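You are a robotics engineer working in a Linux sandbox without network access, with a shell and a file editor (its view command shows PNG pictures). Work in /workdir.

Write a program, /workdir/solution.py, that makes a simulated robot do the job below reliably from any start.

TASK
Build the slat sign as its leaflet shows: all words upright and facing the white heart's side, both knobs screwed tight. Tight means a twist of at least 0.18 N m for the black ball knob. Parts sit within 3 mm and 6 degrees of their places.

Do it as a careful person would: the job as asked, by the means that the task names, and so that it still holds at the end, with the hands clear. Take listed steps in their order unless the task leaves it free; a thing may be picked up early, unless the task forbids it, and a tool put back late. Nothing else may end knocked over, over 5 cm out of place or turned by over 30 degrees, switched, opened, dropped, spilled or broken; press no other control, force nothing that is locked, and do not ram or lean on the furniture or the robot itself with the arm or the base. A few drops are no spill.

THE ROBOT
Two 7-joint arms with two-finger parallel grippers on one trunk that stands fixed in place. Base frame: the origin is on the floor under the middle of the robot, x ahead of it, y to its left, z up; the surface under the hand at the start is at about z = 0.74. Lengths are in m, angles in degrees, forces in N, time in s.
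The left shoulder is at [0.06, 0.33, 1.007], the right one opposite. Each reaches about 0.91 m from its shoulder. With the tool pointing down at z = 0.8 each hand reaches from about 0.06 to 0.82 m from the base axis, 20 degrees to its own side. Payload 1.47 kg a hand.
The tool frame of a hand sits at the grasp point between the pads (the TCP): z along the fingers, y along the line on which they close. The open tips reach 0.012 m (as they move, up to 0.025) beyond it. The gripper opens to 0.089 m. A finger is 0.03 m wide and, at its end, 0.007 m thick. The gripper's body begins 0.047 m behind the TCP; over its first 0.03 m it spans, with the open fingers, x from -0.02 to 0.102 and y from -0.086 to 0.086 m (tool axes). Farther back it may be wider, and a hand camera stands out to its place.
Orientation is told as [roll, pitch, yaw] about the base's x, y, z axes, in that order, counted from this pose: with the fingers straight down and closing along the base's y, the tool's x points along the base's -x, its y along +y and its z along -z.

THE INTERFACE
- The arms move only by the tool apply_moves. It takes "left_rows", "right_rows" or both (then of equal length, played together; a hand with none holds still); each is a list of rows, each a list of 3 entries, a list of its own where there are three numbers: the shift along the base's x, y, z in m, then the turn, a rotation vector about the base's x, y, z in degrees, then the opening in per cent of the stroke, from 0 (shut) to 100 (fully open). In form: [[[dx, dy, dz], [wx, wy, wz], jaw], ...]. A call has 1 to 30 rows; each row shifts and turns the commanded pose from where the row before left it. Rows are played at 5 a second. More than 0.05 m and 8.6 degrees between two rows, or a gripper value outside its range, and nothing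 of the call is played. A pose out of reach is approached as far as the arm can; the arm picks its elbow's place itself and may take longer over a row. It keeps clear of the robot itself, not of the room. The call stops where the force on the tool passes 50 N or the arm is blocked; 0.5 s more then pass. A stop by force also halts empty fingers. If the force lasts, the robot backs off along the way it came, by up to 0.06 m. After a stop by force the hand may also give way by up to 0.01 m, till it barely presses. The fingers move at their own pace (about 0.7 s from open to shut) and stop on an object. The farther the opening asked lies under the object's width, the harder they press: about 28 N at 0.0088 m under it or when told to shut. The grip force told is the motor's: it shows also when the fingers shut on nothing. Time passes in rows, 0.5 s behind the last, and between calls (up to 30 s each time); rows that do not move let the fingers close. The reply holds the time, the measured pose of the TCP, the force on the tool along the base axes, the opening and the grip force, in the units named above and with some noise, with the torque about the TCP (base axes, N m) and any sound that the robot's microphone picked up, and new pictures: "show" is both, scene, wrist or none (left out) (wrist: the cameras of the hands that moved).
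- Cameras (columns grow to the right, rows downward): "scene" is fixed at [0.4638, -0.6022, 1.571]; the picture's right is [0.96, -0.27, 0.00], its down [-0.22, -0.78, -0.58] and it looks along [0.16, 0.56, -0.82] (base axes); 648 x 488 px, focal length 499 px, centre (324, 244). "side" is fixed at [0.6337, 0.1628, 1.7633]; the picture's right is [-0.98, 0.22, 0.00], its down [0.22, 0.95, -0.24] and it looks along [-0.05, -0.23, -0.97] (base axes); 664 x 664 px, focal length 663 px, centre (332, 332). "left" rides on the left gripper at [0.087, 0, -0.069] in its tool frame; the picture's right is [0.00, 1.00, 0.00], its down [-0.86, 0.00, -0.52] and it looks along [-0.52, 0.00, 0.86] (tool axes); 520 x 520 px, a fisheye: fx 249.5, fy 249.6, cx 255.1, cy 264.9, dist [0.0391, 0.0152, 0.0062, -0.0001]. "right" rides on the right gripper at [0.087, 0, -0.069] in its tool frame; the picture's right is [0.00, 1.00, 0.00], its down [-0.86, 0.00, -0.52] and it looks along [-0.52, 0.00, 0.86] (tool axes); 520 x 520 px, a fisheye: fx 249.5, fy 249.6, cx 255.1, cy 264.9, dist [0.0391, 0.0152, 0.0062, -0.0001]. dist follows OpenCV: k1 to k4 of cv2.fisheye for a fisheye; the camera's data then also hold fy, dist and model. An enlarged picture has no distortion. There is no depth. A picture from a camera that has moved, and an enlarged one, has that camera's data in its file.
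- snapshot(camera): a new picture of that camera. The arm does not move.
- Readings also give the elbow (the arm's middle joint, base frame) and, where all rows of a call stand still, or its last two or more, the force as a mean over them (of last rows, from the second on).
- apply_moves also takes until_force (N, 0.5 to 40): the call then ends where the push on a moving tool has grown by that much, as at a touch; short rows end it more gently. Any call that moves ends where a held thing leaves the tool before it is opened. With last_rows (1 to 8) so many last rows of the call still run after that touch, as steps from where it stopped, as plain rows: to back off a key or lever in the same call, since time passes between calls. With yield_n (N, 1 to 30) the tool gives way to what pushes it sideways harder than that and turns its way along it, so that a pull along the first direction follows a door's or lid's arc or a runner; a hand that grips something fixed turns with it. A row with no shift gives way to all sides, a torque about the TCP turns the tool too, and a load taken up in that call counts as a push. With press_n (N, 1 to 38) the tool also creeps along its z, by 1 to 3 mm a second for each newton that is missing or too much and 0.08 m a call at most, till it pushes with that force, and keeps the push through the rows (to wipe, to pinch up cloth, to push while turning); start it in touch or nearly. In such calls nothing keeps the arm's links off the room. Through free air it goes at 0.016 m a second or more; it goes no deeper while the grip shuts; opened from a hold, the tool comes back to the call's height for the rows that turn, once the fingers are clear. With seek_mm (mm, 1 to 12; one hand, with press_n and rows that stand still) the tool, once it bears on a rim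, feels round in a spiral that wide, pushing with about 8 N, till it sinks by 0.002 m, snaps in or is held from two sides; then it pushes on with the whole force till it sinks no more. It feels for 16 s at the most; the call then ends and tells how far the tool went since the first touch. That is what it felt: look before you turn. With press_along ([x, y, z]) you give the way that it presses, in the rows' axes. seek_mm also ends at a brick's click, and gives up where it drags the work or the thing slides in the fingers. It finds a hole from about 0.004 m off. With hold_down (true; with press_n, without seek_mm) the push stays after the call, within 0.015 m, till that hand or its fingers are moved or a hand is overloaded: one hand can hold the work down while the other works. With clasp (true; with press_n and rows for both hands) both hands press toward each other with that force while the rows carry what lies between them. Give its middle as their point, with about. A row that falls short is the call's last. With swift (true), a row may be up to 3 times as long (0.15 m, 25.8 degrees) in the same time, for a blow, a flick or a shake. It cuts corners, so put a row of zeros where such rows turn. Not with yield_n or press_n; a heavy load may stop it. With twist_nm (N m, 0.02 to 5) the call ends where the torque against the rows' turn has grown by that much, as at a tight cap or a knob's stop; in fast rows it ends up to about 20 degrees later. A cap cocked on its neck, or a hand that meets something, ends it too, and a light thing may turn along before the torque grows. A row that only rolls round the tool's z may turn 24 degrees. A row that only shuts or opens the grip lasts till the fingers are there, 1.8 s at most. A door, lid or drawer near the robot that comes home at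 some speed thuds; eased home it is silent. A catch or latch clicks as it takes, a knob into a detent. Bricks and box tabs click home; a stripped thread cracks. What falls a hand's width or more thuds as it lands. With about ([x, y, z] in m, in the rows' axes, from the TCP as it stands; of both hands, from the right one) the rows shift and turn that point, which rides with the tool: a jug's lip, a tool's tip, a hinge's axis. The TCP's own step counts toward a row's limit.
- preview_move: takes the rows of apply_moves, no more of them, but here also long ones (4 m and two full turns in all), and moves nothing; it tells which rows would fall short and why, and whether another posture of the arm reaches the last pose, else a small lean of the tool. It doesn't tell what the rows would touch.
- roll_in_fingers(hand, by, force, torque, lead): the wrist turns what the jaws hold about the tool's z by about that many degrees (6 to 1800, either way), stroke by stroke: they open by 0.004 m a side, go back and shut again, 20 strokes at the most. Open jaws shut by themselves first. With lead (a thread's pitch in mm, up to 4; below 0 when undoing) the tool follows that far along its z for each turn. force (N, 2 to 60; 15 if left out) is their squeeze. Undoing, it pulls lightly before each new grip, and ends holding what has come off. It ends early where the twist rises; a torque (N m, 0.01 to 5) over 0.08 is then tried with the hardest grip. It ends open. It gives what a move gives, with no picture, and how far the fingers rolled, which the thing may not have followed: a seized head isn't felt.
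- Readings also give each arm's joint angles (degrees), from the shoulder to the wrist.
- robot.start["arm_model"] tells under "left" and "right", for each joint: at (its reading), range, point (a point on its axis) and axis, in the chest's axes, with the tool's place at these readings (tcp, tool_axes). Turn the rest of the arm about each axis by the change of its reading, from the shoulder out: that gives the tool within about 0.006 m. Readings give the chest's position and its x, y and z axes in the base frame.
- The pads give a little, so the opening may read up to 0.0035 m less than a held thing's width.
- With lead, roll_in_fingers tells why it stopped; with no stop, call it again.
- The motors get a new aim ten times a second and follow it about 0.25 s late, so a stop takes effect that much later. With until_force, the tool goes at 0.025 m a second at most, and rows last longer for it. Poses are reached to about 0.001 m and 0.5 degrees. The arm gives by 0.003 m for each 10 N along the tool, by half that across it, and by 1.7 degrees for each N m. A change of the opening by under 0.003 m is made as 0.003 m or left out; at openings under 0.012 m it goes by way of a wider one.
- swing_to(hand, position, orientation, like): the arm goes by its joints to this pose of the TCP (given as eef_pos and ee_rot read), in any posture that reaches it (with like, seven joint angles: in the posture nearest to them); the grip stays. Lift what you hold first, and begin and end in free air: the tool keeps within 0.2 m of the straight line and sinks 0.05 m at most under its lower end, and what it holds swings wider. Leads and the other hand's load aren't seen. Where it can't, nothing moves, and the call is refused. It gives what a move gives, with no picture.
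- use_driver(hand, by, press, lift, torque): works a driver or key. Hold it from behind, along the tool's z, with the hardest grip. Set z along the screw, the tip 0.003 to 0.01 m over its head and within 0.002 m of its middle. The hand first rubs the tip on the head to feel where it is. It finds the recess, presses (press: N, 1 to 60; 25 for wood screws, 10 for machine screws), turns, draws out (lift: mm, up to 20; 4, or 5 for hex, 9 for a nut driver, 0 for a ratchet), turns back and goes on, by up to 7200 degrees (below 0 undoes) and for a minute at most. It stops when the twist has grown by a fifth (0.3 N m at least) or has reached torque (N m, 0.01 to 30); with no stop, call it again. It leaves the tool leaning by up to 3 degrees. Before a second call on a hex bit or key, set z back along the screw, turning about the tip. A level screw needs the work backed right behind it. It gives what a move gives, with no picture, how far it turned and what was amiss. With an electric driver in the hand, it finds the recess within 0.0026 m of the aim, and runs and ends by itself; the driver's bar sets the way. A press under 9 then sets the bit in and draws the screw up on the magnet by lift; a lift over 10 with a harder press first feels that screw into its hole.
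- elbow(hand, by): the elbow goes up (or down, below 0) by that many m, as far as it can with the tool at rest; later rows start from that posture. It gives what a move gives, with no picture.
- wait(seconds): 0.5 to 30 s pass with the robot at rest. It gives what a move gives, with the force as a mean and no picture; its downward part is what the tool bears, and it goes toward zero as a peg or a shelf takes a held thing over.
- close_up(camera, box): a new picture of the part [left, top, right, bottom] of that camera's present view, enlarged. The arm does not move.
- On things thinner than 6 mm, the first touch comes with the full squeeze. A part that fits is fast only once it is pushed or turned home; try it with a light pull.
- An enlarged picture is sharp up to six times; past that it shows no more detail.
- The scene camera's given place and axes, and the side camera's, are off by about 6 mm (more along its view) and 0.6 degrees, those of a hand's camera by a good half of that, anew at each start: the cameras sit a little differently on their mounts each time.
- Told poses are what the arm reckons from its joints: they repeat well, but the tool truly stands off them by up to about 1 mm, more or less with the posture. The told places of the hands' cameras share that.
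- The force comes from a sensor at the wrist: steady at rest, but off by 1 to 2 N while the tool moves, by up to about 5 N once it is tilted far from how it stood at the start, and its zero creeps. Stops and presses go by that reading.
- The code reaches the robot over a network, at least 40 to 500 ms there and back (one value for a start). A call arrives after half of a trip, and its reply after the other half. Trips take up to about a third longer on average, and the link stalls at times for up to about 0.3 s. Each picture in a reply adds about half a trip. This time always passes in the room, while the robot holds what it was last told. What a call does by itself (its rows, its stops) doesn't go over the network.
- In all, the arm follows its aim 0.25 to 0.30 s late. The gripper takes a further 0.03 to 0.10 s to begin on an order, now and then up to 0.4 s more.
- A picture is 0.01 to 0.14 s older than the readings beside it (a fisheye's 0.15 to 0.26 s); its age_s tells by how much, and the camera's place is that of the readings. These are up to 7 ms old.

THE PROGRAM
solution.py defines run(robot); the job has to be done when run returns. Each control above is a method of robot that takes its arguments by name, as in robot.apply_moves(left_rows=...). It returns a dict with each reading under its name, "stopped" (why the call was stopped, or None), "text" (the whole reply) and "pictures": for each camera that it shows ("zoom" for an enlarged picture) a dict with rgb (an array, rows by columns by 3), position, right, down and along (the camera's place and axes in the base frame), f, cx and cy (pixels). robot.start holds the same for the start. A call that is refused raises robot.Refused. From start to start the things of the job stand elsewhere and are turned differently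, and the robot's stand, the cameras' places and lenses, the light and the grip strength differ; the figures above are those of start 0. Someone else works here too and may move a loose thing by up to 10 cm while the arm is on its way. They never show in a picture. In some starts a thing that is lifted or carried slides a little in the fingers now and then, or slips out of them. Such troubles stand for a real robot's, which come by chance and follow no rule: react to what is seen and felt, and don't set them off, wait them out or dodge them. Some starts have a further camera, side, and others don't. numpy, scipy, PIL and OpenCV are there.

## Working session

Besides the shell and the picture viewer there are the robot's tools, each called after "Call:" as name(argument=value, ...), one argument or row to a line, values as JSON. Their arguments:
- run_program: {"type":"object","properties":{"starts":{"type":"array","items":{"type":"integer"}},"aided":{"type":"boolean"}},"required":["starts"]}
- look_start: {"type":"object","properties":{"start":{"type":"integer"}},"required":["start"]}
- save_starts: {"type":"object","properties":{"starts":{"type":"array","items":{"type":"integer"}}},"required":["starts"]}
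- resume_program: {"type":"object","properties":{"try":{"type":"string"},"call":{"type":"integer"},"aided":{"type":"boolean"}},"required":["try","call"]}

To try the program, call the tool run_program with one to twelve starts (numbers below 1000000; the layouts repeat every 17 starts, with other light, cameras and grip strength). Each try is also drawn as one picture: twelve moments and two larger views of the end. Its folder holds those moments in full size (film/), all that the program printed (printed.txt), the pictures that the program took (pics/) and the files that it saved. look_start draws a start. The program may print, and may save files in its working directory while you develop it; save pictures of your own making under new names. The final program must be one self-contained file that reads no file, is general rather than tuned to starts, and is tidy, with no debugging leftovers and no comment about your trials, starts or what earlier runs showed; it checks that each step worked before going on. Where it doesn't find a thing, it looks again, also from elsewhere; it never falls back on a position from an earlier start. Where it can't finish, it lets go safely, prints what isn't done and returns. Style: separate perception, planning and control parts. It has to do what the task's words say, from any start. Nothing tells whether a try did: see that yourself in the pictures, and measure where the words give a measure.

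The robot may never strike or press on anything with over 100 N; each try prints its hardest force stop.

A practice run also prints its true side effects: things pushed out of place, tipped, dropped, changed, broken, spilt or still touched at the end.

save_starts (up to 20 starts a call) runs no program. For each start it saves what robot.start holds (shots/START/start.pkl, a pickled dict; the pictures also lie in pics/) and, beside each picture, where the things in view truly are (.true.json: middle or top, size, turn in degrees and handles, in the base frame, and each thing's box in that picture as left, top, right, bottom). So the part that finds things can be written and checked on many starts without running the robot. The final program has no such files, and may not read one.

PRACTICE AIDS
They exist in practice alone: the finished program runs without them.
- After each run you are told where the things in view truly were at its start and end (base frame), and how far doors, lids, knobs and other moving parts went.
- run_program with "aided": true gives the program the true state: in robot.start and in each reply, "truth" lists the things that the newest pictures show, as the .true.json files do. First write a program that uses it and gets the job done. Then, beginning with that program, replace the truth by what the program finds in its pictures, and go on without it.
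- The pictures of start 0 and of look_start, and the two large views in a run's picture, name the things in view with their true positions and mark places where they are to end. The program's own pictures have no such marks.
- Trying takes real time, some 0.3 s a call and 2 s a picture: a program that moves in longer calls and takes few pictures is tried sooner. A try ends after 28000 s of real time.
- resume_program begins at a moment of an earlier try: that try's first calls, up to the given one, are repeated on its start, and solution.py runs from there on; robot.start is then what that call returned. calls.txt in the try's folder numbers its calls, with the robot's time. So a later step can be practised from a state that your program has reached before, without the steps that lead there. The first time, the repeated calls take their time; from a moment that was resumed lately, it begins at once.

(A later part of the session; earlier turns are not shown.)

```bash
cd /workdir && cat src/d_fit.py src/e_find.py src/e_orient.py
```

```text
# ======================================================================================
# Perception: fitting a shape's edges to pictures
# ======================================================================================

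ANY_MOVE = (0, 1, 2, 3, 4, 5)  # shifts along x, y, z, then turns about them
LEVEL_MOVE = (0, 1, 2, 5)
BETWEEN_PADS = (0, 1, 2, 4, 5)
SLIDE = (0, 1, 5)
SHIFT = (0, 1, 2)


@dataclass
class Fit:
    pose: np.ndarray
    outline: float = 0.0  # the share of the shape's outline that the pictures bear out
    detail: float = 0.0  # how closely they bear out all of its sharp edges, 0 to 1
    evidence: float = 0.0  # how many more spots on those edges are seen than missed
    fill: float = 0.0  # the share of it that shows its colour

    @property
    def quality(self):
        return self.outline * min(self.fill / 0.8, 1.0)


def hidden(points, eye, solids):
    """Whether one of the solids, each a pose and a box, lies between the points and the eye."""
    result = np.zeros(len(points), bool)
    for place, (low, high) in solids:
        back = inverse(place)
        start = apply(back, points)
        way = apply(back, eye) - start + 1e-12
        a, b = (low - start) / way, (high - start) / way
        enter, leave = np.minimum(a, b).max(axis=1), np.maximum(a, b).min(axis=1)
        result |= (enter < leave) & (leave > 0) & (enter < 1)
    return result


def round_outline(shape, place, view, solids):
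    points = apply(place, shape.surface)
    sight = axes_zx(place[:3, 3] - view.position, view.pose[:3, 0])
    x, y, depth = ((points - view.position) @ sight).T
    sectors = np.degrees(np.arctan2(y, x)) // 7.5
    order = np.lexsort((-np.hypot(x, y) / depth, sectors))
    points = points[order[np.unique(sectors[order], return_index=True)[1]]]
    across = unit(np.cross(np.roll(points, -1, axis=0) - np.roll(points, 1, axis=0), points - view.position))
    keep = view.sees(points) & ~hidden(points, view.position, solids)
    return points[keep], np.cross(sight[:, 2], across)[keep], across[keep], keep[keep], ~keep[keep]


def visible_edges(shape, place, view, solids):
    """Edge spots that a view shows: places, directions along and across, which are outline, which soft."""
    if shape.edges is None:
        return round_outline(shape, place, view, solids)
    edges, r = shape.edges, place[:3, :3]
    points, a, b = apply(place, edges[:, :3]), edges[:, 3:6] @ r.T, edges[:, 6:9] @ r.T
    sight = unit(view.position - points)
    facing_a, facing_b = np.sum(a * sight, axis=1), np.sum(b * sight, axis=1)
    outline = facing_a * facing_b < 0
    keep = outline | ((np.minimum(facing_a, facing_b) > 0.08) & (edges[:, 10] > 0))
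    edges, points, a, b, sight, outline = (x[keep] for x in (edges, points, a, b, sight, outline))
    along, out = unit(np.cross(a, b)), unit(a + b)
    across = unit(np.cross(along, sight))
    across *= np.where(np.sum(across * out, axis=1) < 0, -1, 1)[:, None]
    points = points + edges[:, 9:10] * np.where(outline[:, None], across, out)
    own = [(place, box) for box in shape.boxes]
    keep = view.sees(points) & ~hidden(points + out * (0.0004 + 0.5 * edges[:, 9:10]), view.position, own + list(solids))
    soft = (edges[:, 9] > 0) & ~outline
    return points[keep], along[keep], across[keep], (outline & (edges[:, 11] > 0))[keep], soft[keep]


def edge_offsets(view, colour, spots, reach):
    """Looks across each edge spot for the picture's edge. Gives its offset and its strength."""
    points, along, across, outline, _ = spots
    pixel = np.linalg.norm(points - view.position, axis=1).mean() / view.focal[0]
    reach = max(reach, 2 * pixel)
    step = max(reach / 14, 0.6 * pixel)
    ticks = np.arange(-int(reach / step) - 4, int(reach / step) + 5) * step
    probes = (points[:, None, None] + across[:, None, None] * ticks[:, None, None]
              + along[:, None, None] * np.arange(-2, 3)[:, None] * max(pixel, 0.0003))
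    pixels = view.project(probes)
    profile = np.sqrt(read_pixels(view.rgb, pixels).mean(axis=2) + 8) * 20
    strength = np.linalg.norm(ndimage.gaussian_filter1d(profile, 1.2, axis=1, order=1, mode="nearest"), axis=2)
    appeal = np.minimum(strength, 12 + 0.2 * strength) * np.exp(-0.7 * (ticks / reach) ** 2)
    inside = read_pixels(view.colour(colour), pixels).mean(axis=2) / 255
    fall = -ndimage.gaussian_filter1d(inside, 2.0, axis=1, order=1, mode="nearest") * 5
    appeal[outline] *= np.clip(fall[outline] + 0.25, 0.03, 1)
    appeal[:, 1:-1] *= (strength[:, 1:-1] >= strength[:, :-2]) & (strength[:, 1:-1] >= strength[:, 2:])
    appeal *= ndimage.minimum_filter1d(read_pixels(view.clear, pixels).min(axis=2), 7, axis=1)
    best = appeal[:, 3:-3].argmax(axis=1) + 3
    rows = np.arange(len(points))
    before, peak, after = (strength[rows, best + k] for k in (-1, 0, 1))
    offset = ticks[best] + step * np.clip(0.5 * (after - before) / (2 * peak - before - after + 1e-6), -0.5, 0.5)
    return offset, peak * (appeal[rows, best] > 0), pixel


def colour_fill(shape, colour, place, views, solids):
    """The share of a shape that shows its colour in the views."""
    inset = 0.007 if shape is KNOB else 0.002
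    points = apply(place, box_surface(shape.boxes[0][0] + inset, shape.boxes[0][1] - inset, shape.size.max() / 12))
    seen = [view.sees(points) & ~hidden(points, view.position, solids) for view in views]
    shown = np.concatenate([view.sample(view.colour(colour), points[mask]) for view, mask in zip(views, seen)])
    return shown.sum() / 255 / max(len(shown), 1)


def fit_edges(shape, colour, place, views, moves=ANY_MOVE, reach=0.006, solids=(), axes=np.eye(3), finest=0.0008):
    """Moves a shape until its edges lie on those in the views. The allowed moves are told in the given axes."""
    reaches = [reach] + list(np.geomspace(reach, finest, 2 + int(2 * np.log2(reach / finest)))) + [finest]
    for reach in reaches:
        middle = apply(place, shape.middle)
        rows = []
        for view in views:
            spots = visible_edges(shape, place, view, solids)
            points, _, across, outline, soft = spots
            if len(points) >= 5:
                offset, strength, pixel = edge_offsets(view, colour, spots, reach)
                rows.append((np.c_[across @ axes, np.cross(points - middle, across) @ axes][:, moves], offset,
                             strength, np.full(len(points), max(reach / 3, 0.6 * pixel)), outline, soft))
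        if not rows:
            return Fit(place)
        slopes, offsets, strengths, scales, outline, soft = map(np.concatenate, zip(*rows))
        trust = np.clip((strengths - 1.2) / 4, 0, 1) * np.where(soft, 0.2, 1)
        stiffness = np.diag(np.r_[[1.0] * 3, [shape.size.max() ** 2 / 16] * 3][list(moves)]) / reach ** 2
        change = np.zeros(len(moves))
        for widen in (3, 2, 1, 1, 1):
            weights = trust / (scales ** 2 + (offsets - slopes @ change) ** 2 / widen ** 2)
            change = np.linalg.solve((slopes.T * weights) @ slopes + stiffness, (slopes.T * weights) @ offsets)
        full = np.zeros(6)
        full[list(moves)] = change
        place = shifted(turned(place, axes @ np.degrees(full[3:]), middle), axes @ full[:3])
    misses = np.where(trust > 0.15, np.abs(offsets - slopes @ change) / scales, np.inf)
    return Fit(place, np.sum(misses[outline] < 2) / (outline.sum() + 3), np.mean(1 / (1 + misses[~soft] ** 2)),
               np.sum(np.sign(1.5 - misses[~soft])), colour_fill(shape, colour, place, views, solids))


# ======================================================================================
# Perception: finding things on the table
# ======================================================================================

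CELL = 0.003
PART_COLOURS = ("brown", "green", "white", "black")
RESTING = {FOOT: [(0, 0, 0)],
           POST: [(0, 0, 0), (0, 90, 0), (120 / 3 ** 0.5,) * 3, (0, 60, 0), (0, 45, 0), (0, 30, 0)],
           SLAT: [(0, 0, 0), (90, 0, 0), (0, 90, 0), (0, 20, 0), (0, 45, 0)],
           RAIL: [(0, 0, 0), (90, 0, 0), (0, 12, 0), (0, 35, 0)],
           KNOB: [(0, 0, 0)]}  # turns into the ways in which a part may stand, lie or lean


def nearest_views(views, point, count):
    seeing = [view for view in views if view.sees(point[None])[0]]
    return sorted(seeing, key=lambda view: np.linalg.norm(view.position - point))[:count]


def colour_share(views, colour, points):
    """For each point, the share of the views that show the colour there."""
    votes, weights = 0.0, 0.5
    for view in views:
        pixels = view.project(points)
        seen = read_pixels(view.clear, pixels).astype(float)
        votes, weights = votes + seen * read_pixels(view.colour(colour), pixels) / 255, weights + seen
    return votes / weights


def find_board(views, height):
    grid = level_grid(height, CELL)
    labels, _ = ndimage.label(ndimage.binary_opening(colour_share(views, "blue", grid) > 0.5, iterations=2))
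    sizes = np.bincount(labels.ravel())
    corners = cv2.boxPoints(cv2.minAreaRect(grid[(labels > 0) & (sizes[labels] > 1500)][:, :2].astype(np.float32)))
    across = min(corners[1] - corners[0], corners[2] - corners[1], key=np.linalg.norm)
    rough = pose(np.r_[corners.mean(axis=0), height], rot(EZ * heading(across)))
    board = fit_edges(BOARD, "blue", rough, views, SLIDE, reach=0.012, finest=0.002).pose
    pegs = np.mean(BOARD.boxes[1:], axis=1)
    return min(board, board @ HALF_TURN, key=lambda place: colour_share(views, "blue", apply(place, pegs)).mean())


def find_leaflet(views, table_z):
    """Finds the leaflet by its lower edge: white paper above, none on the table before it or to its sides."""
    grid = level_grid(table_z, CELL)
    paper, ground = (colour_share(views, "white", grid + EZ * up).astype(np.float32) for up in (0.005, 0.0))
    along = np.linspace(-0.2, 0.2, 21)
    inside = np.c_[np.full(21, 0.003), along]
    outside = np.r_[inside - (0.012, 0), [(x, y) for x in (0.003, 0.01) for y in (-0.23, -0.22, 0.22, 0.23)]]
    seeds = np.argwhere(paper > 0.5)[::2]
    guesses = []
    for yaw in np.arange(-60, 60, 1.5):
        high, low = (read_pixels(image, (seeds[:, None] + spots @ rot(EZ * yaw)[:2, :2].T / CELL)[..., ::-1])
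                     for image, spots in ((paper, inside), (ground, outside)))
        scores = high.mean(axis=1) - low.mean(axis=1)
        guesses.append((scores.max(), pose(grid[tuple(seeds[scores.argmax()])], rot(EZ * yaw) @ rot(EY * LEAFLET_LEAN))))
    rough = max(guesses, key=lambda guess: guess[0])[1]
    return fit_edges(LEAFLET, "white", rough, views, SLIDE, reach=0.015, finest=0.003).pose


class Votes:
    """For each cell of the space over the table, the share of the views that show each colour there."""

    def __init__(self, views, board):
        self.board, self.table_z = board, board[2, 3] - BOARD_THICKNESS
        ground = level_grid(self.table_z + CELL / 2, CELL)
        rows, columns = np.array(ground.shape[:2]) // 8
        coarse = ground[:8 * rows:8, :8 * columns:8] + 3.5 * CELL * (EX + EY)
        self.origin = ground[0, 0]
        self.shares = np.zeros((len(PART_COLOURS), 8 * rows, 8 * columns, 72), np.uint8)
        layers = []
        for view in views:
            steep = view.rays(np.dstack(np.indices(view.clear.shape)[::-1])) @ view.pose[2, :3] < -0.5
            seen = view.clear * steep
            layers.append((view, seen, np.dstack([view.colour(name) * seen for name in PART_COLOURS])))
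        for level in range(self.shares.shape[3]):
            votes = np.zeros((8 * rows, 8 * columns, len(PART_COLOURS)), np.uint16)
            count = np.zeros(votes.shape[:2], np.uint8)
            for view, seen, colours in layers:
                pixels = cv2.resize(view.project(coarse + EZ * CELL * level).astype(np.float32), None, fx=8, fy=8)
                votes += cv2.remap(colours, pixels, None, cv2.INTER_LINEAR)
                count += cv2.remap(seen, pixels, None, cv2.INTER_LINEAR)
            self.shares[..., level] = np.minimum(votes.transpose(2, 0, 1) / (count + np.float32(0.7)), 255)

    def unexplained(self, shares, solids):
        """A colour's shares without the cells of known solids, and the spots at which it stands out."""
        cells = np.argwhere(shares > 60)
        points = self.origin + CELL * cells
        taken = box_distance(points, self.board, BENCH + [(-0.05, 0.08, 0), (0, -0.08, 1)]) > 0
        for place, box in solids:
            taken |= box_distance(points, place, box) < 0.003
        free = shares.copy()
        free[tuple(cells[taken].T)] = 0
        surround = np.mean([shares[tuple(np.clip(cells + step, 0, np.array(shares.shape) - 1).T)]
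                            for step in itertools.product((-14, 0, 14), (-14, 0, 14), (0,))], axis=0)
        return free, points[free[tuple(cells.T)] > np.maximum(130, surround + 50)]

    def candidates(self, shape, colour, solids):
        """Scored poses at which the shape is filled with its colour and not flanked by it."""
        shares = self.shares[PART_COLOURS.index(colour)]
        free, seeds = self.unexplained(shares, solids)
        if not len(seeds):
            return []
        half, inset = shape.size / 2, 0.0065 if shape is KNOB else 0.003
        inside = box_surface(inset - half, half - inset, 0.016)
        around = box_surface(inset - half - 0.011, half - inset + 0.011, 0.02)
        around = around[np.sum(np.abs(around) > half, axis=1) == 1]

        def score(middles, turns, order):
            filled, flanked = (ndimage.map_coordinates(
                volume, (middles[:, :, None] + turns @ spots.T - self.origin[:, None]).transpose(1, 0, 2) / CELL,
                order=order, mode="nearest") for volume, spots in ((free, inside), (shares, around)))
            sideways = 1.15 - np.abs(turns[:, 2]) @ (np.abs(around) > half).T
            lowest = middles[:, 2] - np.abs(turns[:, 2]) @ half - self.table_z
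            return ((filled.mean(axis=1) - 0.9 * np.average(flanked, axis=1, weights=sideways)) / 255
                    - 30 * np.abs(lowest - np.clip(lowest, -0.002, 0.035)))

        random = np.random.default_rng(0)
        seeds = random.permutation(seeds)[:1200]
        tries = [rot(EZ * yaw) @ rot(rest) for rest in RESTING[shape]
                 for yaw in range(0, 1 if shape is KNOB else 360, 24)]
        scores = np.array([score(seeds, np.tile(turn, (len(seeds), 1, 1)), 0) for turn in tries])
        best = spread_out(seeds, scores.max(axis=0), 0.008, 80)
        middles, turns = seeds[best], np.array(tries)[scores.argmax(axis=0)[best]]
        scores = score(middles, turns, 1)
        levers = np.sqrt(np.sum(half ** 2) - half ** 2)
        may_turn = {KNOB: (0, 0, 0), FOOT: (0, 0, 1)}.get(shape, (1, 1, 1))
        for size in np.geomspace(0.01, 0.001, 160):
            steps = random.normal(0, size, (2, len(middles), 3)) * (random.random((2, len(middles), 3)) < 0.35)
            moved = middles + np.einsum("nij,nj->ni", turns, steps[0])
            swung = turns @ Rotation.from_rotvec(steps[1] * may_turn / levers).as_matrix()
            new = score(moved, swung, 1)
            better = new > scores
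            middles[better], turns[better], scores[better] = moved[better], swung[better], new[better]
        return [(scores[k], pose(middles[k] - turns[k] @ shape.middle, turns[k]))
                for k in spread_out(middles, scores, 0.02, 5) if scores[k] > max(0.15, 0.6 * scores.max())]


def find_part(part, votes, views, solids):
    """The best fit of a part among the places where its colour shows."""
    shape, found = part.shape, [(0.0, Fit(None))]
    length = np.eye(3)[shape.size.argmax()]
    votes.fits = []  #DEV
    for score, place in votes.candidates(shape, part.colour, solids):
        near = nearest_views(views, apply(place, shape.middle), 6)
        tries = [place]
        if shape not in (FOOT, KNOB):
            up = place[2, :3] - length * (place[2, :3] @ length)
            tries += [spun(shape, place, length * np.degrees(np.arctan2(np.cross(side, up) @ length, side @ up)))
                      for side in np.eye(3)[length == 0]]
        for start in tries:
            moves = {FOOT: LEVEL_MOVE, KNOB: SHIFT}.get(shape, ANY_MOVE)
            fit = fit_edges(shape, part.colour, start, near, moves, 0.01, solids, finest=0.002)
            apart = np.all([box_distance(apply(fit.pose, shape.surface), *solid) > 0 for solid in solids], axis=0)
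            votes.fits.append(fit); fit.score = score * apart.mean()  #DEV
            found.append((score * apart.mean() * fit.quality * fit.detail, fit))
    return max(found, key=lambda pair: pair[0])[1]


def spread_out(points, scores, distance, count):
    """The numbers of the best points, no two of them closer than the distance."""
    chosen, scores = [], scores.copy()
    while len(chosen) < count and np.isfinite(scores.max()):
        chosen.append(scores.argmax())
        scores[np.linalg.norm(points - points[chosen[-1]], axis=1) < distance] = -np.inf
    return chosen


# ======================================================================================
# Perception: which way round a part is
# ======================================================================================

WORDS = {  # the ink on each slat, in cells of 2 x 3 mm; the leaflet shows the slats in this order from below
    "brown": """
        ....................##..........................................
        ....................#.....................#.....................
        ...................#................#....##.....................
        ..................##.....###..###...#...##...#..................
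        .................##.##..##.#.##.##...##.#....#..................
        .................#..#..##...#..##....#.##....##.................
        ................##.##.##...##..#....#..#..##.##.................
        ...............##..##..#....#..#....#..##.#.##..................""",
    "green": """
        ................................................................
        ..##.##..###.##....###...##.##.#####.###.###.###.###..##.####...
        .##...#...##..##....##...#..##..#.##...#..##...#.##....#..##....
        ###.......##.###...#.##.....##....##.#....##.##..##....#..##....
        ###..###..#####....#.###....##....##.#....##.#...##....#..##....
        .##..###..##.##...#...##....##....##...#..##.....##....#..##...#
        ..##.##...##..##..#...###...##....##..##..##......##..#...##..##
        ................................................................""",
    "white": """
        ..#............................................#........##......
        ..#............................................#....#...##......
        .##................................................##...##......
        .##..##...#..##..###.#..#..#.....#.#...#..##.#.#...##...###.##..
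        .##...#..##..#...##....#..##.......#...#...#...#...#....##..##..
        .##..##..##......##....##..........#...#...#..##...#....##..##..
        .#...##..##...#..##....##.........##..##..#...##...#....#...##..
        .#...###..####...#......###........###.###.....##..###..#...##..""",
    "black": """
        ...##.###.....###....######.##.#####.#####.#########.####.###...
        ..##...##.....###....##.###..##.###...###...###...##..###..###..
        .###....#......###...#..###..#..###...###...###....#..###..###..
        ####.........##.###.....###.....###.#.###...######....###.###...
        ####..####...#..###.....###.....###...###...######....###.##....
        .###...###..##.#.###....###.....###...###...###....#..###.###...
        .###...##...#....###....###.....###...###...###...##..###..###..
        ...##.###..###...####...####...####...####.###..####..####..###.""",
}
LEGIBLE = 0.5  # the least match of a word that is believed
HEART = np.array([0, -0.021, FOOT_HEIGHT])


def spun(shape, place, vector):
    """The pose of a shape that is turned about its middle, in its own axes."""
    return turned(place, place[:3, :3] @ vector, apply(place, shape.middle))


def levelled(shape, place, tolerance):
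    """The pose with the shape's most upright axis set plumb, if that moves no corner beyond the tolerance."""
    axis = place[:3, 2 if shape is KNOB else np.abs(place[2, :3]).argmax()]
    up = EZ * np.sign(axis[2])
    level = turned(place, unit(np.cross(axis, up)) * angle_between(axis, up), apply(place, shape.middle))
    return level if np.abs(apply(level - place, shape.corners)).max() < tolerance else place


def facing(view, point, normal):
    return unit(view.position - point) @ normal


def strokes(image):
    """A picture of a word without its shading."""
    return (cv2.GaussianBlur(image, (0, 0), 0.7) - cv2.blur(image, (25, 1))).ravel()


def word_match(colour, place, views, solids):
    """How well the front of a slat at about this pose shows its word, up to 1."""
    ink = np.array([[cell == "#" for cell in row] for row in WORDS[colour].split()], float)
    ink = strokes(cv2.resize(-ink if colour == "white" else ink, (128, 24)))
    x, z = np.meshgrid(np.linspace(-0.0635, 0.0635, 128), np.linspace(0.0115, -0.0115, 24))
    front = np.dstack([x, np.full_like(x, -SLAT.size[1] / 2), z]).reshape(-1, 3)
    fronting = [view for view in views if facing(view, place[:3, 3], -place[:3, 1]) > 0.15]
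    best = 0.0
    for view, along, up in itertools.product(fronting, np.linspace(-0.003, 0.003, 7), (-0.0015, 0, 0.0015)):
        points = apply(place, front + (along, 0, up))
        seen = view.sees(points) & ~hidden(points, view.position, solids)
        if seen.mean() > 0.4:
            shown = strokes(view.sample(view.rgb, points)[:, 2].reshape(x.shape).astype(float))[seen]
            best = max(best, np.cov(shown, ink[seen])[0, 1] / (np.hypot(shown.std(), 1.5) * ink[seen].std() + 1e-6))
    return best


def hole_evidence(place, views):
    """Above 0 where the views show a knob's dark hole at this pose, below 0 where they miss it."""
    spokes = np.array([rot(EZ * angle) @ EX for angle in range(0, 360, 20)])
    hole, base = (apply(place, spokes * radius - EZ * KNOB_WAIST) for radius in (0.0012, 0.006))
    darker = [np.median(view.sample(view.rgb, hole)) < 0.72 * np.median(view.sample(view.rgb, base))
              for view in views if facing(view, hole[0], -place[:3, 2]) > 0.4]
    return 2 * np.mean(darker) - 1 if darker else 0.0


def orient_foot(part, views, solids):
    def heart_brightness(place):
        return np.median([view.sample(view.rgb, apply(place, [HEART]))[0, 2] for view in views])

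    return max(part.pose, part.pose @ HALF_TURN, key=heart_brightness), True


def orient_post(part, views, solids):
    tries = [spun(POST, spun(POST, part.pose, EX * flip), EZ * spin) for flip in (0, 180) for spin in (0, 90, 180, 270)]
    fits = [fit_edges(POST, part.colour, place, views, reach=0.005, solids=solids) for place in tries if place[2, 2] > -0.5]
    print("post variants", np.sort([fit.evidence for fit in fits])[::-1][:3])  #DEV
    return max(fits, key=lambda fit: fit.evidence).pose, True


def orient_slat(part, views, solids):
    tries = [spun(SLAT, part.pose, turn) for turn in 180 * np.eye(4, 3)]
    matches = [word_match(part.colour, place, views, solids) for place in tries]
    print("word matches", np.round(matches, 2))  #DEV
    if max(matches) > LEGIBLE:
        return tries[np.argmax(matches)], True
    return max(tries, key=lambda place: 0.1 * place[2, 2]
               - max(facing(view, place[:3, 3], -place[:3, 1]) for view in views)), False


def orient_knob(part, views, solids):
    def merit(fit):
        alone = [fit_edges(KNOB, part.colour, fit.pose, [view], SHIFT, 0.001, solids).detail for view in views]
        return np.mean(alone) + 0.15 * hole_evidence(fit.pose, views)

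    tries = [pose(part.middle, rot(EZ * yaw) @ rot(EY * tilt))
             for tilt in (0, 35, 90, 135, 180) for yaw in range(0, 360 if tilt % 180 else 1, 45)]
    fits = [fit_edges(KNOB, part.colour, place, views, reach=0.002, solids=solids) for place in tries]
    _b = sorted([(round(merit(f), 2), round(angle_between(f.pose[:3, 2], EZ)), tuple(f.pose[:3, 2])) for f in fits])[::-1]; print("knob variants", _b[0][:2], [b[:2] for b in _b if angle_between(b[2], _b[0][2]) > 20][:2])  #DEV
    return max(fits, key=merit).pose, True


def fit_load(load, view, margin):
    """Fits a part in the fingers. That it has slid is believed if that fits better by the margin."""
    shape, place, axes = load.part.shape, view.tool @ load.pose, view.tool[:3, :3]
    moves = {KNOB: SHIFT, POST: ANY_MOVE}.get(shape, BETWEEN_PADS)
    starts = [(0, [move for move in moves if move not in fixed], 0.002) for fixed in ((0, 2, 4), (4,), ())]
    starts += [(drop, moves, 0.004) for drop in np.arange(-0.005, 0.03, 0.005)]
    fits = [fit_edges(shape, load.part.colour, shifted(place, -EZ * drop), [view], free, reach, axes=axes)
            for drop, free, reach in starts]
    print("      evidence", np.round([f.detail for f in fits], 2))  #DEV

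    def merit(fit):
        distance, angle = pose_gap(fit.pose, place)
        return fit.detail + margin * (fit is fits[0]) - 10 * min(distance, 0.012) - 0.04 * min(angle, 4)

    return max(fits, key=merit)


def examine(part, views, solids):
    """Fits a part to close views of it. Gives the fit, and whether it is sure which way round the part is."""
    moves = SHIFT if part.shape is KNOB else ANY_MOVE
    rough = max((fit_edges(part.shape, part.colour, part.pose, views, moves, reach, solids) for reach in (0.005, 0.02)),
                key=lambda fit: fit.quality)
    if rough.fill < 0.5:
        return rough, False
    orient = {FOOT: orient_foot, POST: orient_post, SLAT: orient_slat, KNOB: orient_knob}.get(part.shape)
    place, sure = orient(replace(part, pose=rough.pose), views, solids) if orient else (rough.pose, True)
    level = levelled(part.shape, place, 0.004 if part.shape is KNOB else 0.002)
    return fit_edges(part.shape, part.colour, level, views, ANY_MOVE if level is place else LEVEL_MOVE, 0.0015, solids), sure
```

```bash
cd /workdir && cat src/f_scene.py src/g_arm.py src/h_grasp.py src/i_plan.py
```

```text
# ======================================================================================
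# Perception: what is known of the table
# ======================================================================================

FOUND = 0.5  # the least quality of a fit that is believed


class Scene:
    def __init__(self):
        self.board = self.leaflet = None
        self.foot = Part("foot", FOOT, "brown")
        self.posts = [Part(f"{which} post", POST, "white") for which in ("first", "second")]
        self.slats = [Part(f"{colour} slat", SLAT, colour) for colour in WORDS]
        self.rail = Part("rail", RAIL, "brown")
        self.knobs = [Part(f"{which} knob", KNOB, "black") for which in ("first", "second")]
        self.parts = [self.foot, *self.posts, self.rail, *self.slats, *self.knobs]  # the larger ones first

    @property
    def built(self):
        return [part for part in self.parts if part.seat is not None]

    @property
    def loose(self):
        return [part for part in self.parts if part.seat is None and part is not self.foot]

    def solids(self, *without):
        """The board, the leaflet and the parts, each as poses with boxes."""
        fixed = [(self.leaflet, EASEL)] + [(self.board, box) for box in BOARD.boxes]
        return fixed + [solid for part in self.parts if part.pose is not None and part not in without
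                        for solid in part.solids]

    def sign_corners(self):
        return np.concatenate([apply(part.pose, part.shape.corners) for part in [self.foot] + self.built])

    def put_sign(self, place):
        self.foot.pose = place
        for part in self.built:
            part.pose = place @ part.seat

    def find_sign(self, votes, views, taken):
        """Finds the foot, under whatever is built on it."""
        foot = self.foot
        if self.built:
            starts = [foot.pose] + [min(place, place @ HALF_TURN, key=lambda way: pose_gap(way, foot.pose)[1])
                                    for _, place in votes.candidates(FOOT, foot.colour, taken)]
            fits = [fit_edges(FOOT, foot.colour, start, nearest_views(views, start[:3, 3], 8), LEVEL_MOVE, 0.01,
                              [(start @ part.seat, part.shape.boxes[0]) for part in self.built], finest=0.002)
                    for start in starts]
            fit = max(fits, key=lambda other: other.quality)
        else:
            fit = find_part(foot, votes, views, taken)
        trace_fit("found", foot, fit)  #DEV
        if fit.quality < FOUND:
            raise Setback("the foot isn't in sight")
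        self.put_sign(fit.pose)

    def find_parts(self, views):
        """Finds the sign and all loose parts anew."""
        votes = Votes(views, self.board)
        taken = [(self.leaflet, EASEL + [[-0.008], [0.008]]), (self.board, BOARD.boxes[0] - EZ * 0.003)]
        self.find_sign(votes, views, taken)
        taken += [solid for part in [self.foot] + self.built for solid in part.solids]
        for part in self.loose:
            fit = find_part(part, votes, views, taken)
            part.pose = levelled(part.shape, fit.pose, 0.004) if fit.quality > FOUND else None
            trace_fit("found", part, fit)  #DEV
            if part.pose is not None:
                taken += part.solids

    def refit(self, part, views, moves, reach):
        fit = fit_edges(part.shape, part.colour, part.pose, views, moves, reach, self.solids(part))
        trace_fit("refit", part, fit)  #DEV
        return fit

    def refit_sign(self, views):
        """Measures the foot, and how the posts stand on it within their play."""
        fit = self.refit(self.foot, views, LEVEL_MOVE, 0.008)
        if fit.quality < FOUND:
            raise Setback("the foot isn't where it was")
        self.put_sign(fit.pose)
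        if not self.built:
            self.foot.pose, _ = orient_foot(self.foot, views, ())
        for post in self.posts:
            if post.seat is not None:
                fit = self.refit(post, views, ANY_MOVE, 0.004)
                standing = shifted(fit.pose, EZ * (post.pose[2, 3] - fit.pose[2, 3]))
                if fit.quality > FOUND and pose_gap(standing, post.pose)[0] < 0.004:
                    post.pose = standing

    def sign_shows(self, view):
        """Whether a view shows the sign where it is thought to be."""
        parts = [part for part in [self.foot] + self.built if part.shape is not SLAT]
        fits = [fit_edges(part.shape, part.colour, part.pose, [view], SHIFT, 0.003, self.solids(part), finest=0.0015)
                for part in parts]
        print("   shows", [fit.evidence for fit in fits])  #DEV
        return sum(fit.evidence for fit in fits) >= 0

    def is_reversed(self, slat, views):
        """Whether the views show a slat's word upside down or on its back."""
        place, sure = orient_slat(slat, views, self.solids(slat))
        return sure and pose_gap(place, slat.pose)[1] > 90

    def fit_over_seat(self, part, views):
        """The best fit of a part in its seat, or stuck on the way down to it."""
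        seat, solids = self.foot.pose @ part.seat, self.solids(part)
        travel = POST_TOP + 0.016 - part.seat[2, 3] if part.shape is SLAT else 0.02
        moves = {KNOB: SHIFT, SLAT: (2, 4)}.get(part.shape, ANY_MOVE)
        fits = [fit_edges(part.shape, part.colour, shifted(seat, EZ * height), views, moves, 0.005,
                          solids, self.foot.pose[:3, :3]) for height in np.arange(0, travel, 0.008)]

        def merit(fit):
            legible = part.shape is SLAT and word_match(part.colour, fit.pose, views, solids) > LEGIBLE
            return fit.quality * fit.detail * (1.2 if fit is fits[0] else 1) + legible

        trace_fit("seat", part, max(fits, key=merit))  #DEV
        return max(fits, key=merit)


# ======================================================================================
# Planning: the arms
# ======================================================================================


class Arm:
    """Kinematics of one arm, from the model that the robot gives."""

    def __init__(self, model, chest):
        self.at = np.array(model["at"])
        self.low, self.high = np.array(model["range"], float).T
        self.points = apply(chest, model["point"])
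        self.axes = unit(np.array(model["axis"]) @ chest[:3, :3].T)
        self.tool = chest @ pose(model["tcp"], Rotation.from_matrix(np.transpose(model["tool_axes"])).as_matrix())
        self.shoulder = self.points[0]
        self.postures = {}

    def forward(self, joints):
        """The tool's pose, and a point on each joint's axis and that axis."""
        r, t = np.eye(3), np.zeros(3)
        points, axes = np.empty((7, 3)), np.empty((7, 3))
        for k, change in enumerate(joints - self.at):
            points[k], axes[k] = r @ self.points[k] + t, r @ self.axes[k]
            r = r @ rot(self.axes[k] * change)
            t = points[k] - r @ self.points[k]
        return pose(t, r) @ self.tool, points, axes

    def links(self, joints):
        """Points along the arm, from its foot to the wrist; the last six are on the forearm."""
        points = self.forward(joints)[1]
        corners = [self.shoulder - 0.25 * EZ, self.shoulder, points[2], points[3], points[5], points[6]]
        return np.concatenate([np.linspace(a, b, count + 1)[1:]
                               for a, b, count in zip(corners, corners[1:], (4, 5, 1, 5, 1))])

    def posture(self, tool):
        """Joint angles that reach a pose with the elbow up and away from the joints' ends, or None."""
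        key = np.round(tool * 1000).astype(int).tobytes()
        if key not in self.postures:
            self.postures[key] = self.solve(tool)
        return self.postures[key]

    def solve(self, tool, least_bend=32.0):
        out = tool[:3, 3] - 0.247 * tool[:3, 2] - self.shoulder
        if not 0.17 < np.linalg.norm(out) < 0.73:
            return None
        joints = np.array([heading(out) * self.axes[0, 2], 0.0, 0.0, 100.0, 0.0, 80.0, 0.0])
        now, _, axes = self.forward(joints)
        joints[6] = (heading(tool[:3, 1]) - heading(now[:3, 1])) * np.sign(axes[6, 2])
        for step in range(40):
            joints[6] = (joints[6] + 180) % 360 - 180
            now, points, axes = self.forward(joints)
            error = np.r_[(tool[:3, 3] - now[:3, 3]) / 0.3, cv2.Rodrigues(tool[:3, :3] @ now[:3, :3].T)[0].ravel()]
            slope = np.c_[np.cross(axes, now[:3, 3] - points) / 0.3, axes].T
            excess = joints[6] - np.clip(joints[6], -160, 160)
            if np.linalg.norm(error) < 0.002 and abs(excess) < 2:
                break
            spare = np.eye(7)[6] * (abs(excess) > 0 and step > 6) + np.eye(7)[2] * (0.02 if step > 6 else 1.0)
            slope, error = np.r_[slope, [spare]], np.r_[error, -np.radians(excess) * spare[6]]
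            change = np.degrees(np.linalg.solve(slope.T @ slope + 0.002 * np.eye(7), slope.T @ error))
            joints += change * min(1.0, 25 / (np.abs(change).max() + 1e-9))
            joints[3] = max(joints[3], least_bend)
        else:
            return None
        return joints if np.all((joints > self.low + 8) & (joints < self.high - 8)) else None


# ======================================================================================
# Planning: grasps and seats
# ======================================================================================

FINGER_GAP = 0.006  # between each open finger and the part
HOVER = 0.06  # how far over a grasp the hand stops to look


@dataclass(eq=False)
class Grasp:
    tool: np.ndarray  # the tool's pose in the part's frame
    width: float
    cost: float = 0.0


def opening_for(width):
    return min(width + 2 * FINGER_GAP, STROKE)


def over(tool, height=HOVER):
    """The tool drawn up from a grasp, in the plane of its pads."""
    return shifted(tool, height * unit(EZ - tool[:3, 1] * tool[2, 1]))


def grasp_family(shape, closing, sides, heights, alongs=(0.0,), leans=(0,)):
    """Grasps that close along one direction and come from the given sides.

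    A spot just inside the pads' lowest edge or corner lies so far toward that side (height)
    and so far along it, from the part's middle.
    """
    width = 2 * 0.014 if shape is KNOB else abs(shape.size @ closing)
    grasps = []
    for side, height, along, lean, flip in itertools.product(sides, heights, alongs, leans, (1, -1)):
        y, z = flip * closing, -rot(closing * lean) @ side
        x = np.cross(y, z)
        spot = shape.middle + side * height + np.cross(closing, side) * along
        tcp = spot - z * (tip_reach(width) - 0.006) + x * 0.009 * np.clip(2 * x @ side, -1, 1)
        cost = abs(lean) / 60 + 10 * abs(along) + 100 * (height - min(heights))
        grasps.append(Grasp(pose(tcp, np.stack([x, y, z], axis=1)), width, cost))
    return grasps


# Grasps with which a part is built in.
FITTING_GRASPS = {
    FOOT: grasp_family(FOOT, EY, [EZ], [0.001], (0, -0.02, 0.02, -0.04, 0.04)),
    POST: [replace(grasp, cost=grasp.cost + 0.25 * (1 - grasp.tool[0, 0]) + 60 * (grasp.width - 0.026))
           for closing in (EY, EX) for grasp in grasp_family(POST, closing, [EZ], [0.039], leans=(0, -15, 15))],
    SLAT: grasp_family(SLAT, EY, [EZ], [0.007], (0, -0.012, 0.012, -0.03, 0.03)),
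    RAIL: grasp_family(RAIL, EY, [EZ, -EZ], [0.0025], (0, -0.02, 0.02, -0.04, 0.04)),
    KNOB: [grasp for yaw in range(0, 180, 30) for grasp in grasp_family(KNOB, rot(EZ * yaw) @ EY, [EZ], [0.0])],
}
# Further grasps, with which it is turned upright.
LEANS = (0, -20, 20, -35, 35, -45, 45, -55, 55)
ALONGS = (0, -0.025, 0.025, -0.05, 0.05)
TURNING_GRASPS = {
    FOOT: [],
    POST: [grasp for closing, side in ((EY, EX), (EX, EY))
           for grasp in grasp_family(POST, closing, [side, -side], [0.0, 0.006], (0, -0.02, 0.02, -0.04, 0.04), LEANS)],
    SLAT: (grasp_family(SLAT, EY, [EZ, -EZ], [0.002, 0.008], ALONGS, LEANS)
           + grasp_family(SLAT, EZ, [EY, -EY], [0.002, 0.0045, 0.0065], ALONGS, LEANS)),
    RAIL: (grasp_family(RAIL, EY, [EZ, -EZ], [0.0025, 0.005], ALONGS, LEANS)
           + grasp_family(RAIL, EZ, [EY, -EY], [0.003], ALONGS, LEANS)),
    KNOB: grasp_family(KNOB, EY, [rot(EY * turn) @ EZ for turn in range(-220, 40, 10)], [0.0, 0.0015, 0.003]),
}
# The directions of a part that may point up when it is set down, from the best to the worst.
UPS = {
    FOOT: [EZ],
    POST: [EZ, EX, -EX, EY, -EY],
    SLAT: [EZ, EX, -EX, -EZ, EY, -EY],
    RAIL: [EZ, -EZ, EX, -EX, EY, -EY],
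    KNOB: [EZ, rot(EY * -18) @ EZ, -EX],  # let go with a slight tilt, it rocks onto its base
}


def seats_of(part, scene):
    """The poses in the foot's frame that the leaflet allows for a part."""
    if part.shape is SLAT:
        return [pose(EZ * (FOOT_HEIGHT + SLAT_HEIGHT * (scene.slats.index(part) + 0.5)))]
    if part.shape is RAIL:
        return [pose(EZ * (POST_TOP + RAIL_HEIGHT / 2), rot(turn)) for turn in 180 * np.eye(4, 3)]
    if part.shape is POST:
        seats = [pose((-TENON_X, 0, FOOT_HEIGHT))]
    else:
        seats = [pose((-TENON_X, 0, POST_TOP + RAIL_HEIGHT + KNOB_WAIST), rot(EZ * yaw)) for yaw in range(0, 360, 90)]
    taken = [other.seat[0, 3] for other in scene.built if other.shape is part.shape]
    return [seat for seat in seats + [HALF_TURN @ seat for seat in seats] if seat[0, 3] not in taken]


def entry_pose(part, seat, scene):
    """The pose over its seat at which a part first meets the tenon, the grooves or the studs."""
    if part.shape is POST:
        return scene.foot.pose @ shifted(seat, EZ * TENON_HEIGHT)
    mouth = (0.0125, 0, POST_HEIGHT) if part.shape is SLAT else (0, 0, POST_HEIGHT + STUD_HEIGHT)
    a, b = (apply(post.pose, mouth) for post in sorted(scene.posts, key=lambda post: post.seat[0, 3]))
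    position = (a + b) / 2 + (b - a) / 2 * seat[0, 3] / TENON_X + EZ * part.shape.size[2] / 2
    return pose(position, axes_zx(EZ, b - a) @ seat[:3, :3])


# ======================================================================================
# Planning: transfers and viewpoints
# ======================================================================================

CRUISE = NOMINAL_TABLE_Z + 0.245  # a travelling hand and its load stay above this height
PARK = {hand: pose((0.3, 0.5 * SIDE[hand], 1.08), pointing_down(180)) for hand in HANDS}
EASY_REACH = 0.66  # from a shoulder, measured level


@dataclass
class Transfer:
    """One hand takes a part to its seat in the sign or, failing that, to a place on the board."""
    part: Part
    hand: str
    grasp: Grasp
    seat: np.ndarray = None
    place: np.ndarray = None


@functools.lru_cache(maxsize=None)
def hand_points(opening):
    """Points that cover the hand, and the room that each of them needs."""
    boxes = finger_boxes(opening) + list(HAND_BOXES)
    tips = np.concatenate([box_surface(*box, 0.007) for box in boxes[:4]])
    rest = np.concatenate([box_surface(*box, 0.016) for box in boxes[4:]])
    return np.r_[tips, rest], np.r_[np.full(len(tips), 0.0015), np.full(len(rest), 0.006)]


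def can_set_down(shape, grasp, up):
    """Whether the hand stays clear of the table when it sets a part down with this direction upward."""
    if up @ grasp.tool[:3, 2] > -0.42 or abs(up @ grasp.tool[:3, 1]) > 0.1:
        return False
    points, margins = hand_points(round(grasp.width, 4))
    return np.min(apply(grasp.tool, points) @ up - margins) > np.min(shape.surface @ up)


class Obstacles:
    def __init__(self, solids):
        self.solids = solids
        corners = np.array([apply(place, box_corners(box)) for place, box in solids])
        self.low, self.high = corners.min(axis=1), corners.max(axis=1)

    def crowding(self, points, margins=0.0, roomy=0.015):
        """0 where the points have ample room, about 1 for each solid that they graze, infinite in a clash."""
        reach = np.max(margins) + roomy
        near = np.all((self.low < points.max(axis=0) + reach) & (self.high > points.min(axis=0) - reach), axis=1)
        total = 0.0
        for k in np.flatnonzero(near):
            room = np.min(box_distance(points, *self.solids[k]) - margins)
            if room < 0:
                return np.inf
            total += max(1 - room / roomy, 0) ** 2
        return total

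    def hand_crowding(self, tool, opening):
        points, margins = hand_points(round(opening, 4))
        return self.crowding(apply(tool, points), margins)


class Planner:
    def __init__(self, scene, arms):
        self.scene, self.arms = scene, arms

    def obstacles(self, hand, *without):
        """The things on the table, the bench with the walls beside it, the arms' feet and the parked arm."""
        beside = [BENCH + [(-0.5, side * 1.4, 0), (0, side * 1.4, 1)] for side in (-1, 1)]
        robot = [centred_box((0.15, 0.15, 0.4), arm.shoulder - 0.13 * EZ) for arm in self.arms.values()]
        robot += [centred_box((0.3, 1.0, 0.1), (0, 0, 0.72)), centred_box((0.3, 0.2, 0.6), PARK[OTHER[hand]][:3, 3] + 0.27 * EZ)]
        return Obstacles([(self.scene.board, box) for box in [BENCH] + beside] + self.scene.solids(*without)
                         + [(pose(), box) for box in robot])

    def within_reach(self, hand, tool):
        """The tool, drawn toward the shoulder as far as the arm needs; None if that doesn't help."""
        arm = self.arms[hand]
        inward = unit((arm.shoulder - tool[:3, 3]) * (1, 1, 0))
        nearer = (shifted(tool, inward * pull) for pull in (0, 0.015, 0.03, 0.05, 0.08, 0.12))
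        return next((place for place in nearer if arm.posture(place) is not None), None)

    def way_up(self, hand, tool, load=None):
        """Poses from this one up to where the hand can travel."""
        points = hand_points(0.0)[0]
        if load:
            points = np.r_[points, apply(load.pose, load.part.shape.corners)]
        top = shifted(tool, EZ * max(CRUISE - apply(tool, points)[:, 2].min(), 0))
        reached = self.within_reach(hand, top)
        way = (top if reached is None else reached)[:3, 3] - tool[:3, 3]
        return [shifted(tool, way * (share ** 2, share ** 2, share)) for share in np.linspace(0, 1, 2 + int(way[2] / 0.04))]

    def arm_cost(self, hand, tool, obstacles):
        """How awkward a pose is for the arm; infinite if it can't take it."""
        arm = self.arms[hand]
        joints = arm.posture(tool)
        if joints is None:
            return np.inf
        return (ramp(joints[3], 70, 30) + 0.6 * ramp(abs(joints[6]), 110, 165) + ramp(abs(joints[2]), 0, 40)
                + obstacles.crowding(arm.links(joints)[-6:], ARM_RADIUS))

    def visit_cost(self, load, tool, obstacles):
        """How awkward it is to come down to a pose and take or leave a load there."""
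        if tool[2, 2] > -0.42 or abs(tool[2, 1]) > 0.6:
            return np.inf
        opening, cost = opening_for(load.width), 2 * (1 + tool[2, 2]) ** 2

        def terms():
            yield 0.5 * obstacles.hand_crowding(tool, opening)
            yield 0.5 * obstacles.hand_crowding(tool, load.width)
            yield self.arm_cost(load.hand, tool, obstacles)
            way = self.way_up(load.hand, over(tool), load)
            yield 0.3 * self.arm_cost(load.hand, way[-1], obstacles)
            for place in [over(tool, HOVER / 4), over(tool, HOVER / 2)] + way:
                yield 0.1 * obstacles.hand_crowding(place, opening)

        for term in terms():
            cost += term
            if cost == np.inf:
                break
        return cost

    def picks(self, part, place, grasps):
        """The ways to take a part from a place, each a cost, a hand and a grasp; the cheapest first."""
        found = []
        for hand in HANDS:
            obstacles = self.obstacles(hand, part)
            for grasp in grasps:
                load = Load(hand, part, inverse(grasp.tool), grasp.width)
                found.append((grasp.cost + self.visit_cost(load, place @ grasp.tool, obstacles), hand, grasp))
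        return sorted((pick for pick in found if pick[0] < np.inf), key=lambda pick: pick[0])

    def direct_transfer(self, part, place):
        best, best_cost = None, np.inf
        obstacles = {hand: self.obstacles(hand, part) for hand in HANDS}
        for pick_cost, hand, grasp in self.picks(part, place, FITTING_GRASPS[part.shape]):
            load = Load(hand, part, inverse(grasp.tool), grasp.width)
            for seat in seats_of(part, self.scene) if pick_cost < best_cost else ():
                entry = entry_pose(part, seat, self.scene)
                depth = min(entry[2, 3] - (self.scene.foot.pose @ seat)[2, 3], 0.03)
                tool = shifted(entry, -EZ * depth) @ grasp.tool
                cost = pick_cost + self.visit_cost(load, tool, obstacles[hand])
                if cost < best_cost:
                    best, best_cost = Transfer(part, hand, grasp, seat=seat), cost
        return best

    def free_places(self, part, up):
        """Poses on the board with this direction of the part upward; those with most room first."""
        shape, board = part.shape, self.scene.board
        others = Obstacles([solid for solid in self.scene.solids(part) if solid[1] is not BOARD.boxes[0]])
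        spots = apply(board, [(x, y, 0) for x in np.linspace(-0.14, 0.14, 11) for y in np.linspace(-0.3, 0.3, 21)])
        room = np.min([box_distance(spots, *solid) for solid in others.solids], axis=0)
        merit = np.minimum(room, 0.1) - 0.15 * np.linalg.norm(spots[:, :2] - (0.44, 0), axis=1)
        lying = axes_zx(up, EZ if abs(up[0]) > 0.5 else EX).T
        for spot, yaw in itertools.product(spots[spread_out(spots, merit, 0.05, 16)], range(0, 360, 30)):
            turn = rot(EZ * yaw) @ lying
            place = pose(spot + EZ * np.max((shape.middle - shape.surface) @ up) - turn @ shape.middle, turn)
            points = apply(place, shape.surface)
            on_board = np.all(np.abs(apply(inverse(board), points)[:, :2]) < BOARD.size[:2] / 2)
            if on_board and others.crowding(points, 0.02) < np.inf:
                yield place

    def set_downs(self, part, picks, places):
        """For each of the places that one of the picks serves, its cost and the transfer."""
        obstacles = {hand: self.obstacles(hand, part) for hand in HANDS}
        for place in places:
            best, best_cost, failures = None, np.inf, 0
            for pick_cost, hand, grasp in picks:
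                if pick_cost < best_cost and failures < 12:
                    load = Load(hand, part, inverse(grasp.tool), grasp.width)
                    cost = pick_cost + self.visit_cost(load, place @ grasp.tool, obstacles[hand])
                    failures += cost >= best_cost
                    if cost < best_cost:
                        best, best_cost = Transfer(part, hand, grasp, place=place), cost
            if best:
                yield best_cost, best

    def place_for(self, load):
        """Where a hand can put its load away: a free place, or else the one that it came from."""
        part, grasp = load.part, Grasp(inverse(load.pose), load.width)
        ups = [up for up in UPS[part.shape] if can_set_down(part.shape, grasp, up)]
        places = (place for up in ups for place in self.free_places(part, up))
        return next((transfer.place for _, transfer in self.set_downs(part, [(0, load.hand, grasp)], places)), part.pose)

    def regrasps(self, part, place):
        """Transfers that set a part down elsewhere; those that leave it most nearly upright first."""
        picks = self.picks(part, place, FITTING_GRASPS[part.shape] + TURNING_GRASPS[part.shape])
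        for up in UPS[part.shape]:
            usable = [pick for pick in picks if can_set_down(part.shape, pick[2], up)]
            options = self.set_downs(part, usable, self.free_places(part, up) if usable else ())
            for _ in range(3):
                batch = sorted(itertools.islice(options, 14), key=lambda option: option[0])
                yield from (transfer for _, transfer in batch[:4])

    def chain(self, part, place, stops):
        """The first transfer of a chain that brings a part to its seat with so many stops, or None."""
        if not stops:
            return self.direct_transfer(part, place)
        return next((transfer for transfer in self.regrasps(part, place)
                     if self.chain(part, transfer.place, stops - 1)), None)

    def clearing(self, part):
        """A transfer that takes one of a part's neighbours out of the way, or None."""
        points = apply(part.pose, part.shape.surface)
        gaps = {other: box_distance(points, *other.solids[0]).min()
                for other in self.scene.loose if other is not part and other.pose is not None}
        return next((transfer for other in sorted(gaps, key=gaps.get) if gaps[other] < 0.1
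                     for transfer in self.regrasps(other, other.pose)), None)

    def next_transfer(self, part, least_stops):
        chains = (self.chain(part, part.pose, stops) for stops in range(least_stops, 3))
        return next(filter(None, chains), None) or next(self.regrasps(part, part.pose), None) or self.clearing(part)

    def site_strain(self, foot):
        """How far a sign on this foot would be from being easy to build; 0 if it is."""
        ends = apply(foot, [EX * TENON_X, -EX * TENON_X, (0, 0, 0)])
        reach = np.array([np.linalg.norm((ends - arm.shoulder)[:, :2], axis=1) for arm in self.arms.values()])
        leaflet_room = box_distance(ends + EZ * POST_TOP, self.scene.leaflet, EASEL).min()
        return max(reach[:, :2].min(axis=0).max() - EASY_REACH, reach[:, 2].max() - EASY_REACH - 0.01, 0.1 - leaflet_room, 0)

    def better_site(self):
        """The least move of the foot after which the sign is easy to build, or None."""
        foot, board = self.scene.foot, self.scene.board
        others = Obstacles([solid for solid in self.scene.solids(foot) if solid[1] is not BOARD.boxes[0]])
        steps = np.linspace(-0.15, 0.15, 31)
        changes = sorted(itertools.product(steps, steps, range(-50, 51, 25)), key=lambda c: np.hypot(*c[:2]) + abs(c[2]) / 1500)
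        places = (shifted(turned(foot.pose, EZ * yaw, foot.middle), (x, y, 0)) for x, y, yaw in changes)
        places = (place for place in places if not self.site_strain(shifted(place, EX * 0.005))
                  and np.all(np.abs(apply(inverse(board) @ place, FOOT.corners)[:, :2]) < BOARD.size[:2] / 2 + 0.01)
                  and others.crowding(apply(place, FOOT.surface), 0.025) < np.inf)
        picks = self.picks(foot, foot.pose, FITTING_GRASPS[FOOT])
        return next((transfer for _, transfer in self.set_downs(foot, picks, places)), None)

    def deepest(self, load, tool, depth):
        """How far, up to that depth, the hand can go down from a pose and open there."""
        obstacles = self.obstacles(load.hand, load.part)
        for step in np.arange(0.02, depth, 0.002):
            if obstacles.hand_crowding(shifted(tool, -EZ * step), opening_for(load.width)) == np.inf:
                return step - 0.002
        return depth

    def viewpoint(self, hand, target, bearing, yaw_now):
        """A travelling pose from which the hand's camera sees a point from about this bearing, or None."""
        options = []
        for swerve, distance, twist, sink in itertools.product(
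                (0, -25, 25, -50, 50), (0.17, 0.13, 0.09, 0.04), range(-90, 91, 30), (0, 0.04)):
            yaw = bearing + swerve + twist + 180
            turn = pointing_down(yaw)
            eye = target + rot(EZ * (bearing + swerve)) @ EX * distance * (1 - 4 * sink)
            tool = pose(np.r_[(eye - turn @ CAMERA_MOUNT[:3, 3])[:2], max(target[2] + 0.25 - sink, CRUISE + 0.03)], turn)
            effort = abs(twist) / 4000 + abs((yaw - yaw_now + 180) % 360 - 180) / 3000
            options.append((effort + sink - distance * np.cos(np.radians(swerve)), tool))
        obstacles = self.obstacles(hand)
        return next((tool for _, tool in sorted(options, key=lambda option: option[0])
                     if self.arm_cost(hand, tool, obstacles) < 1.3 and not obstacles.hand_crowding(tool, STROKE)), None)
```

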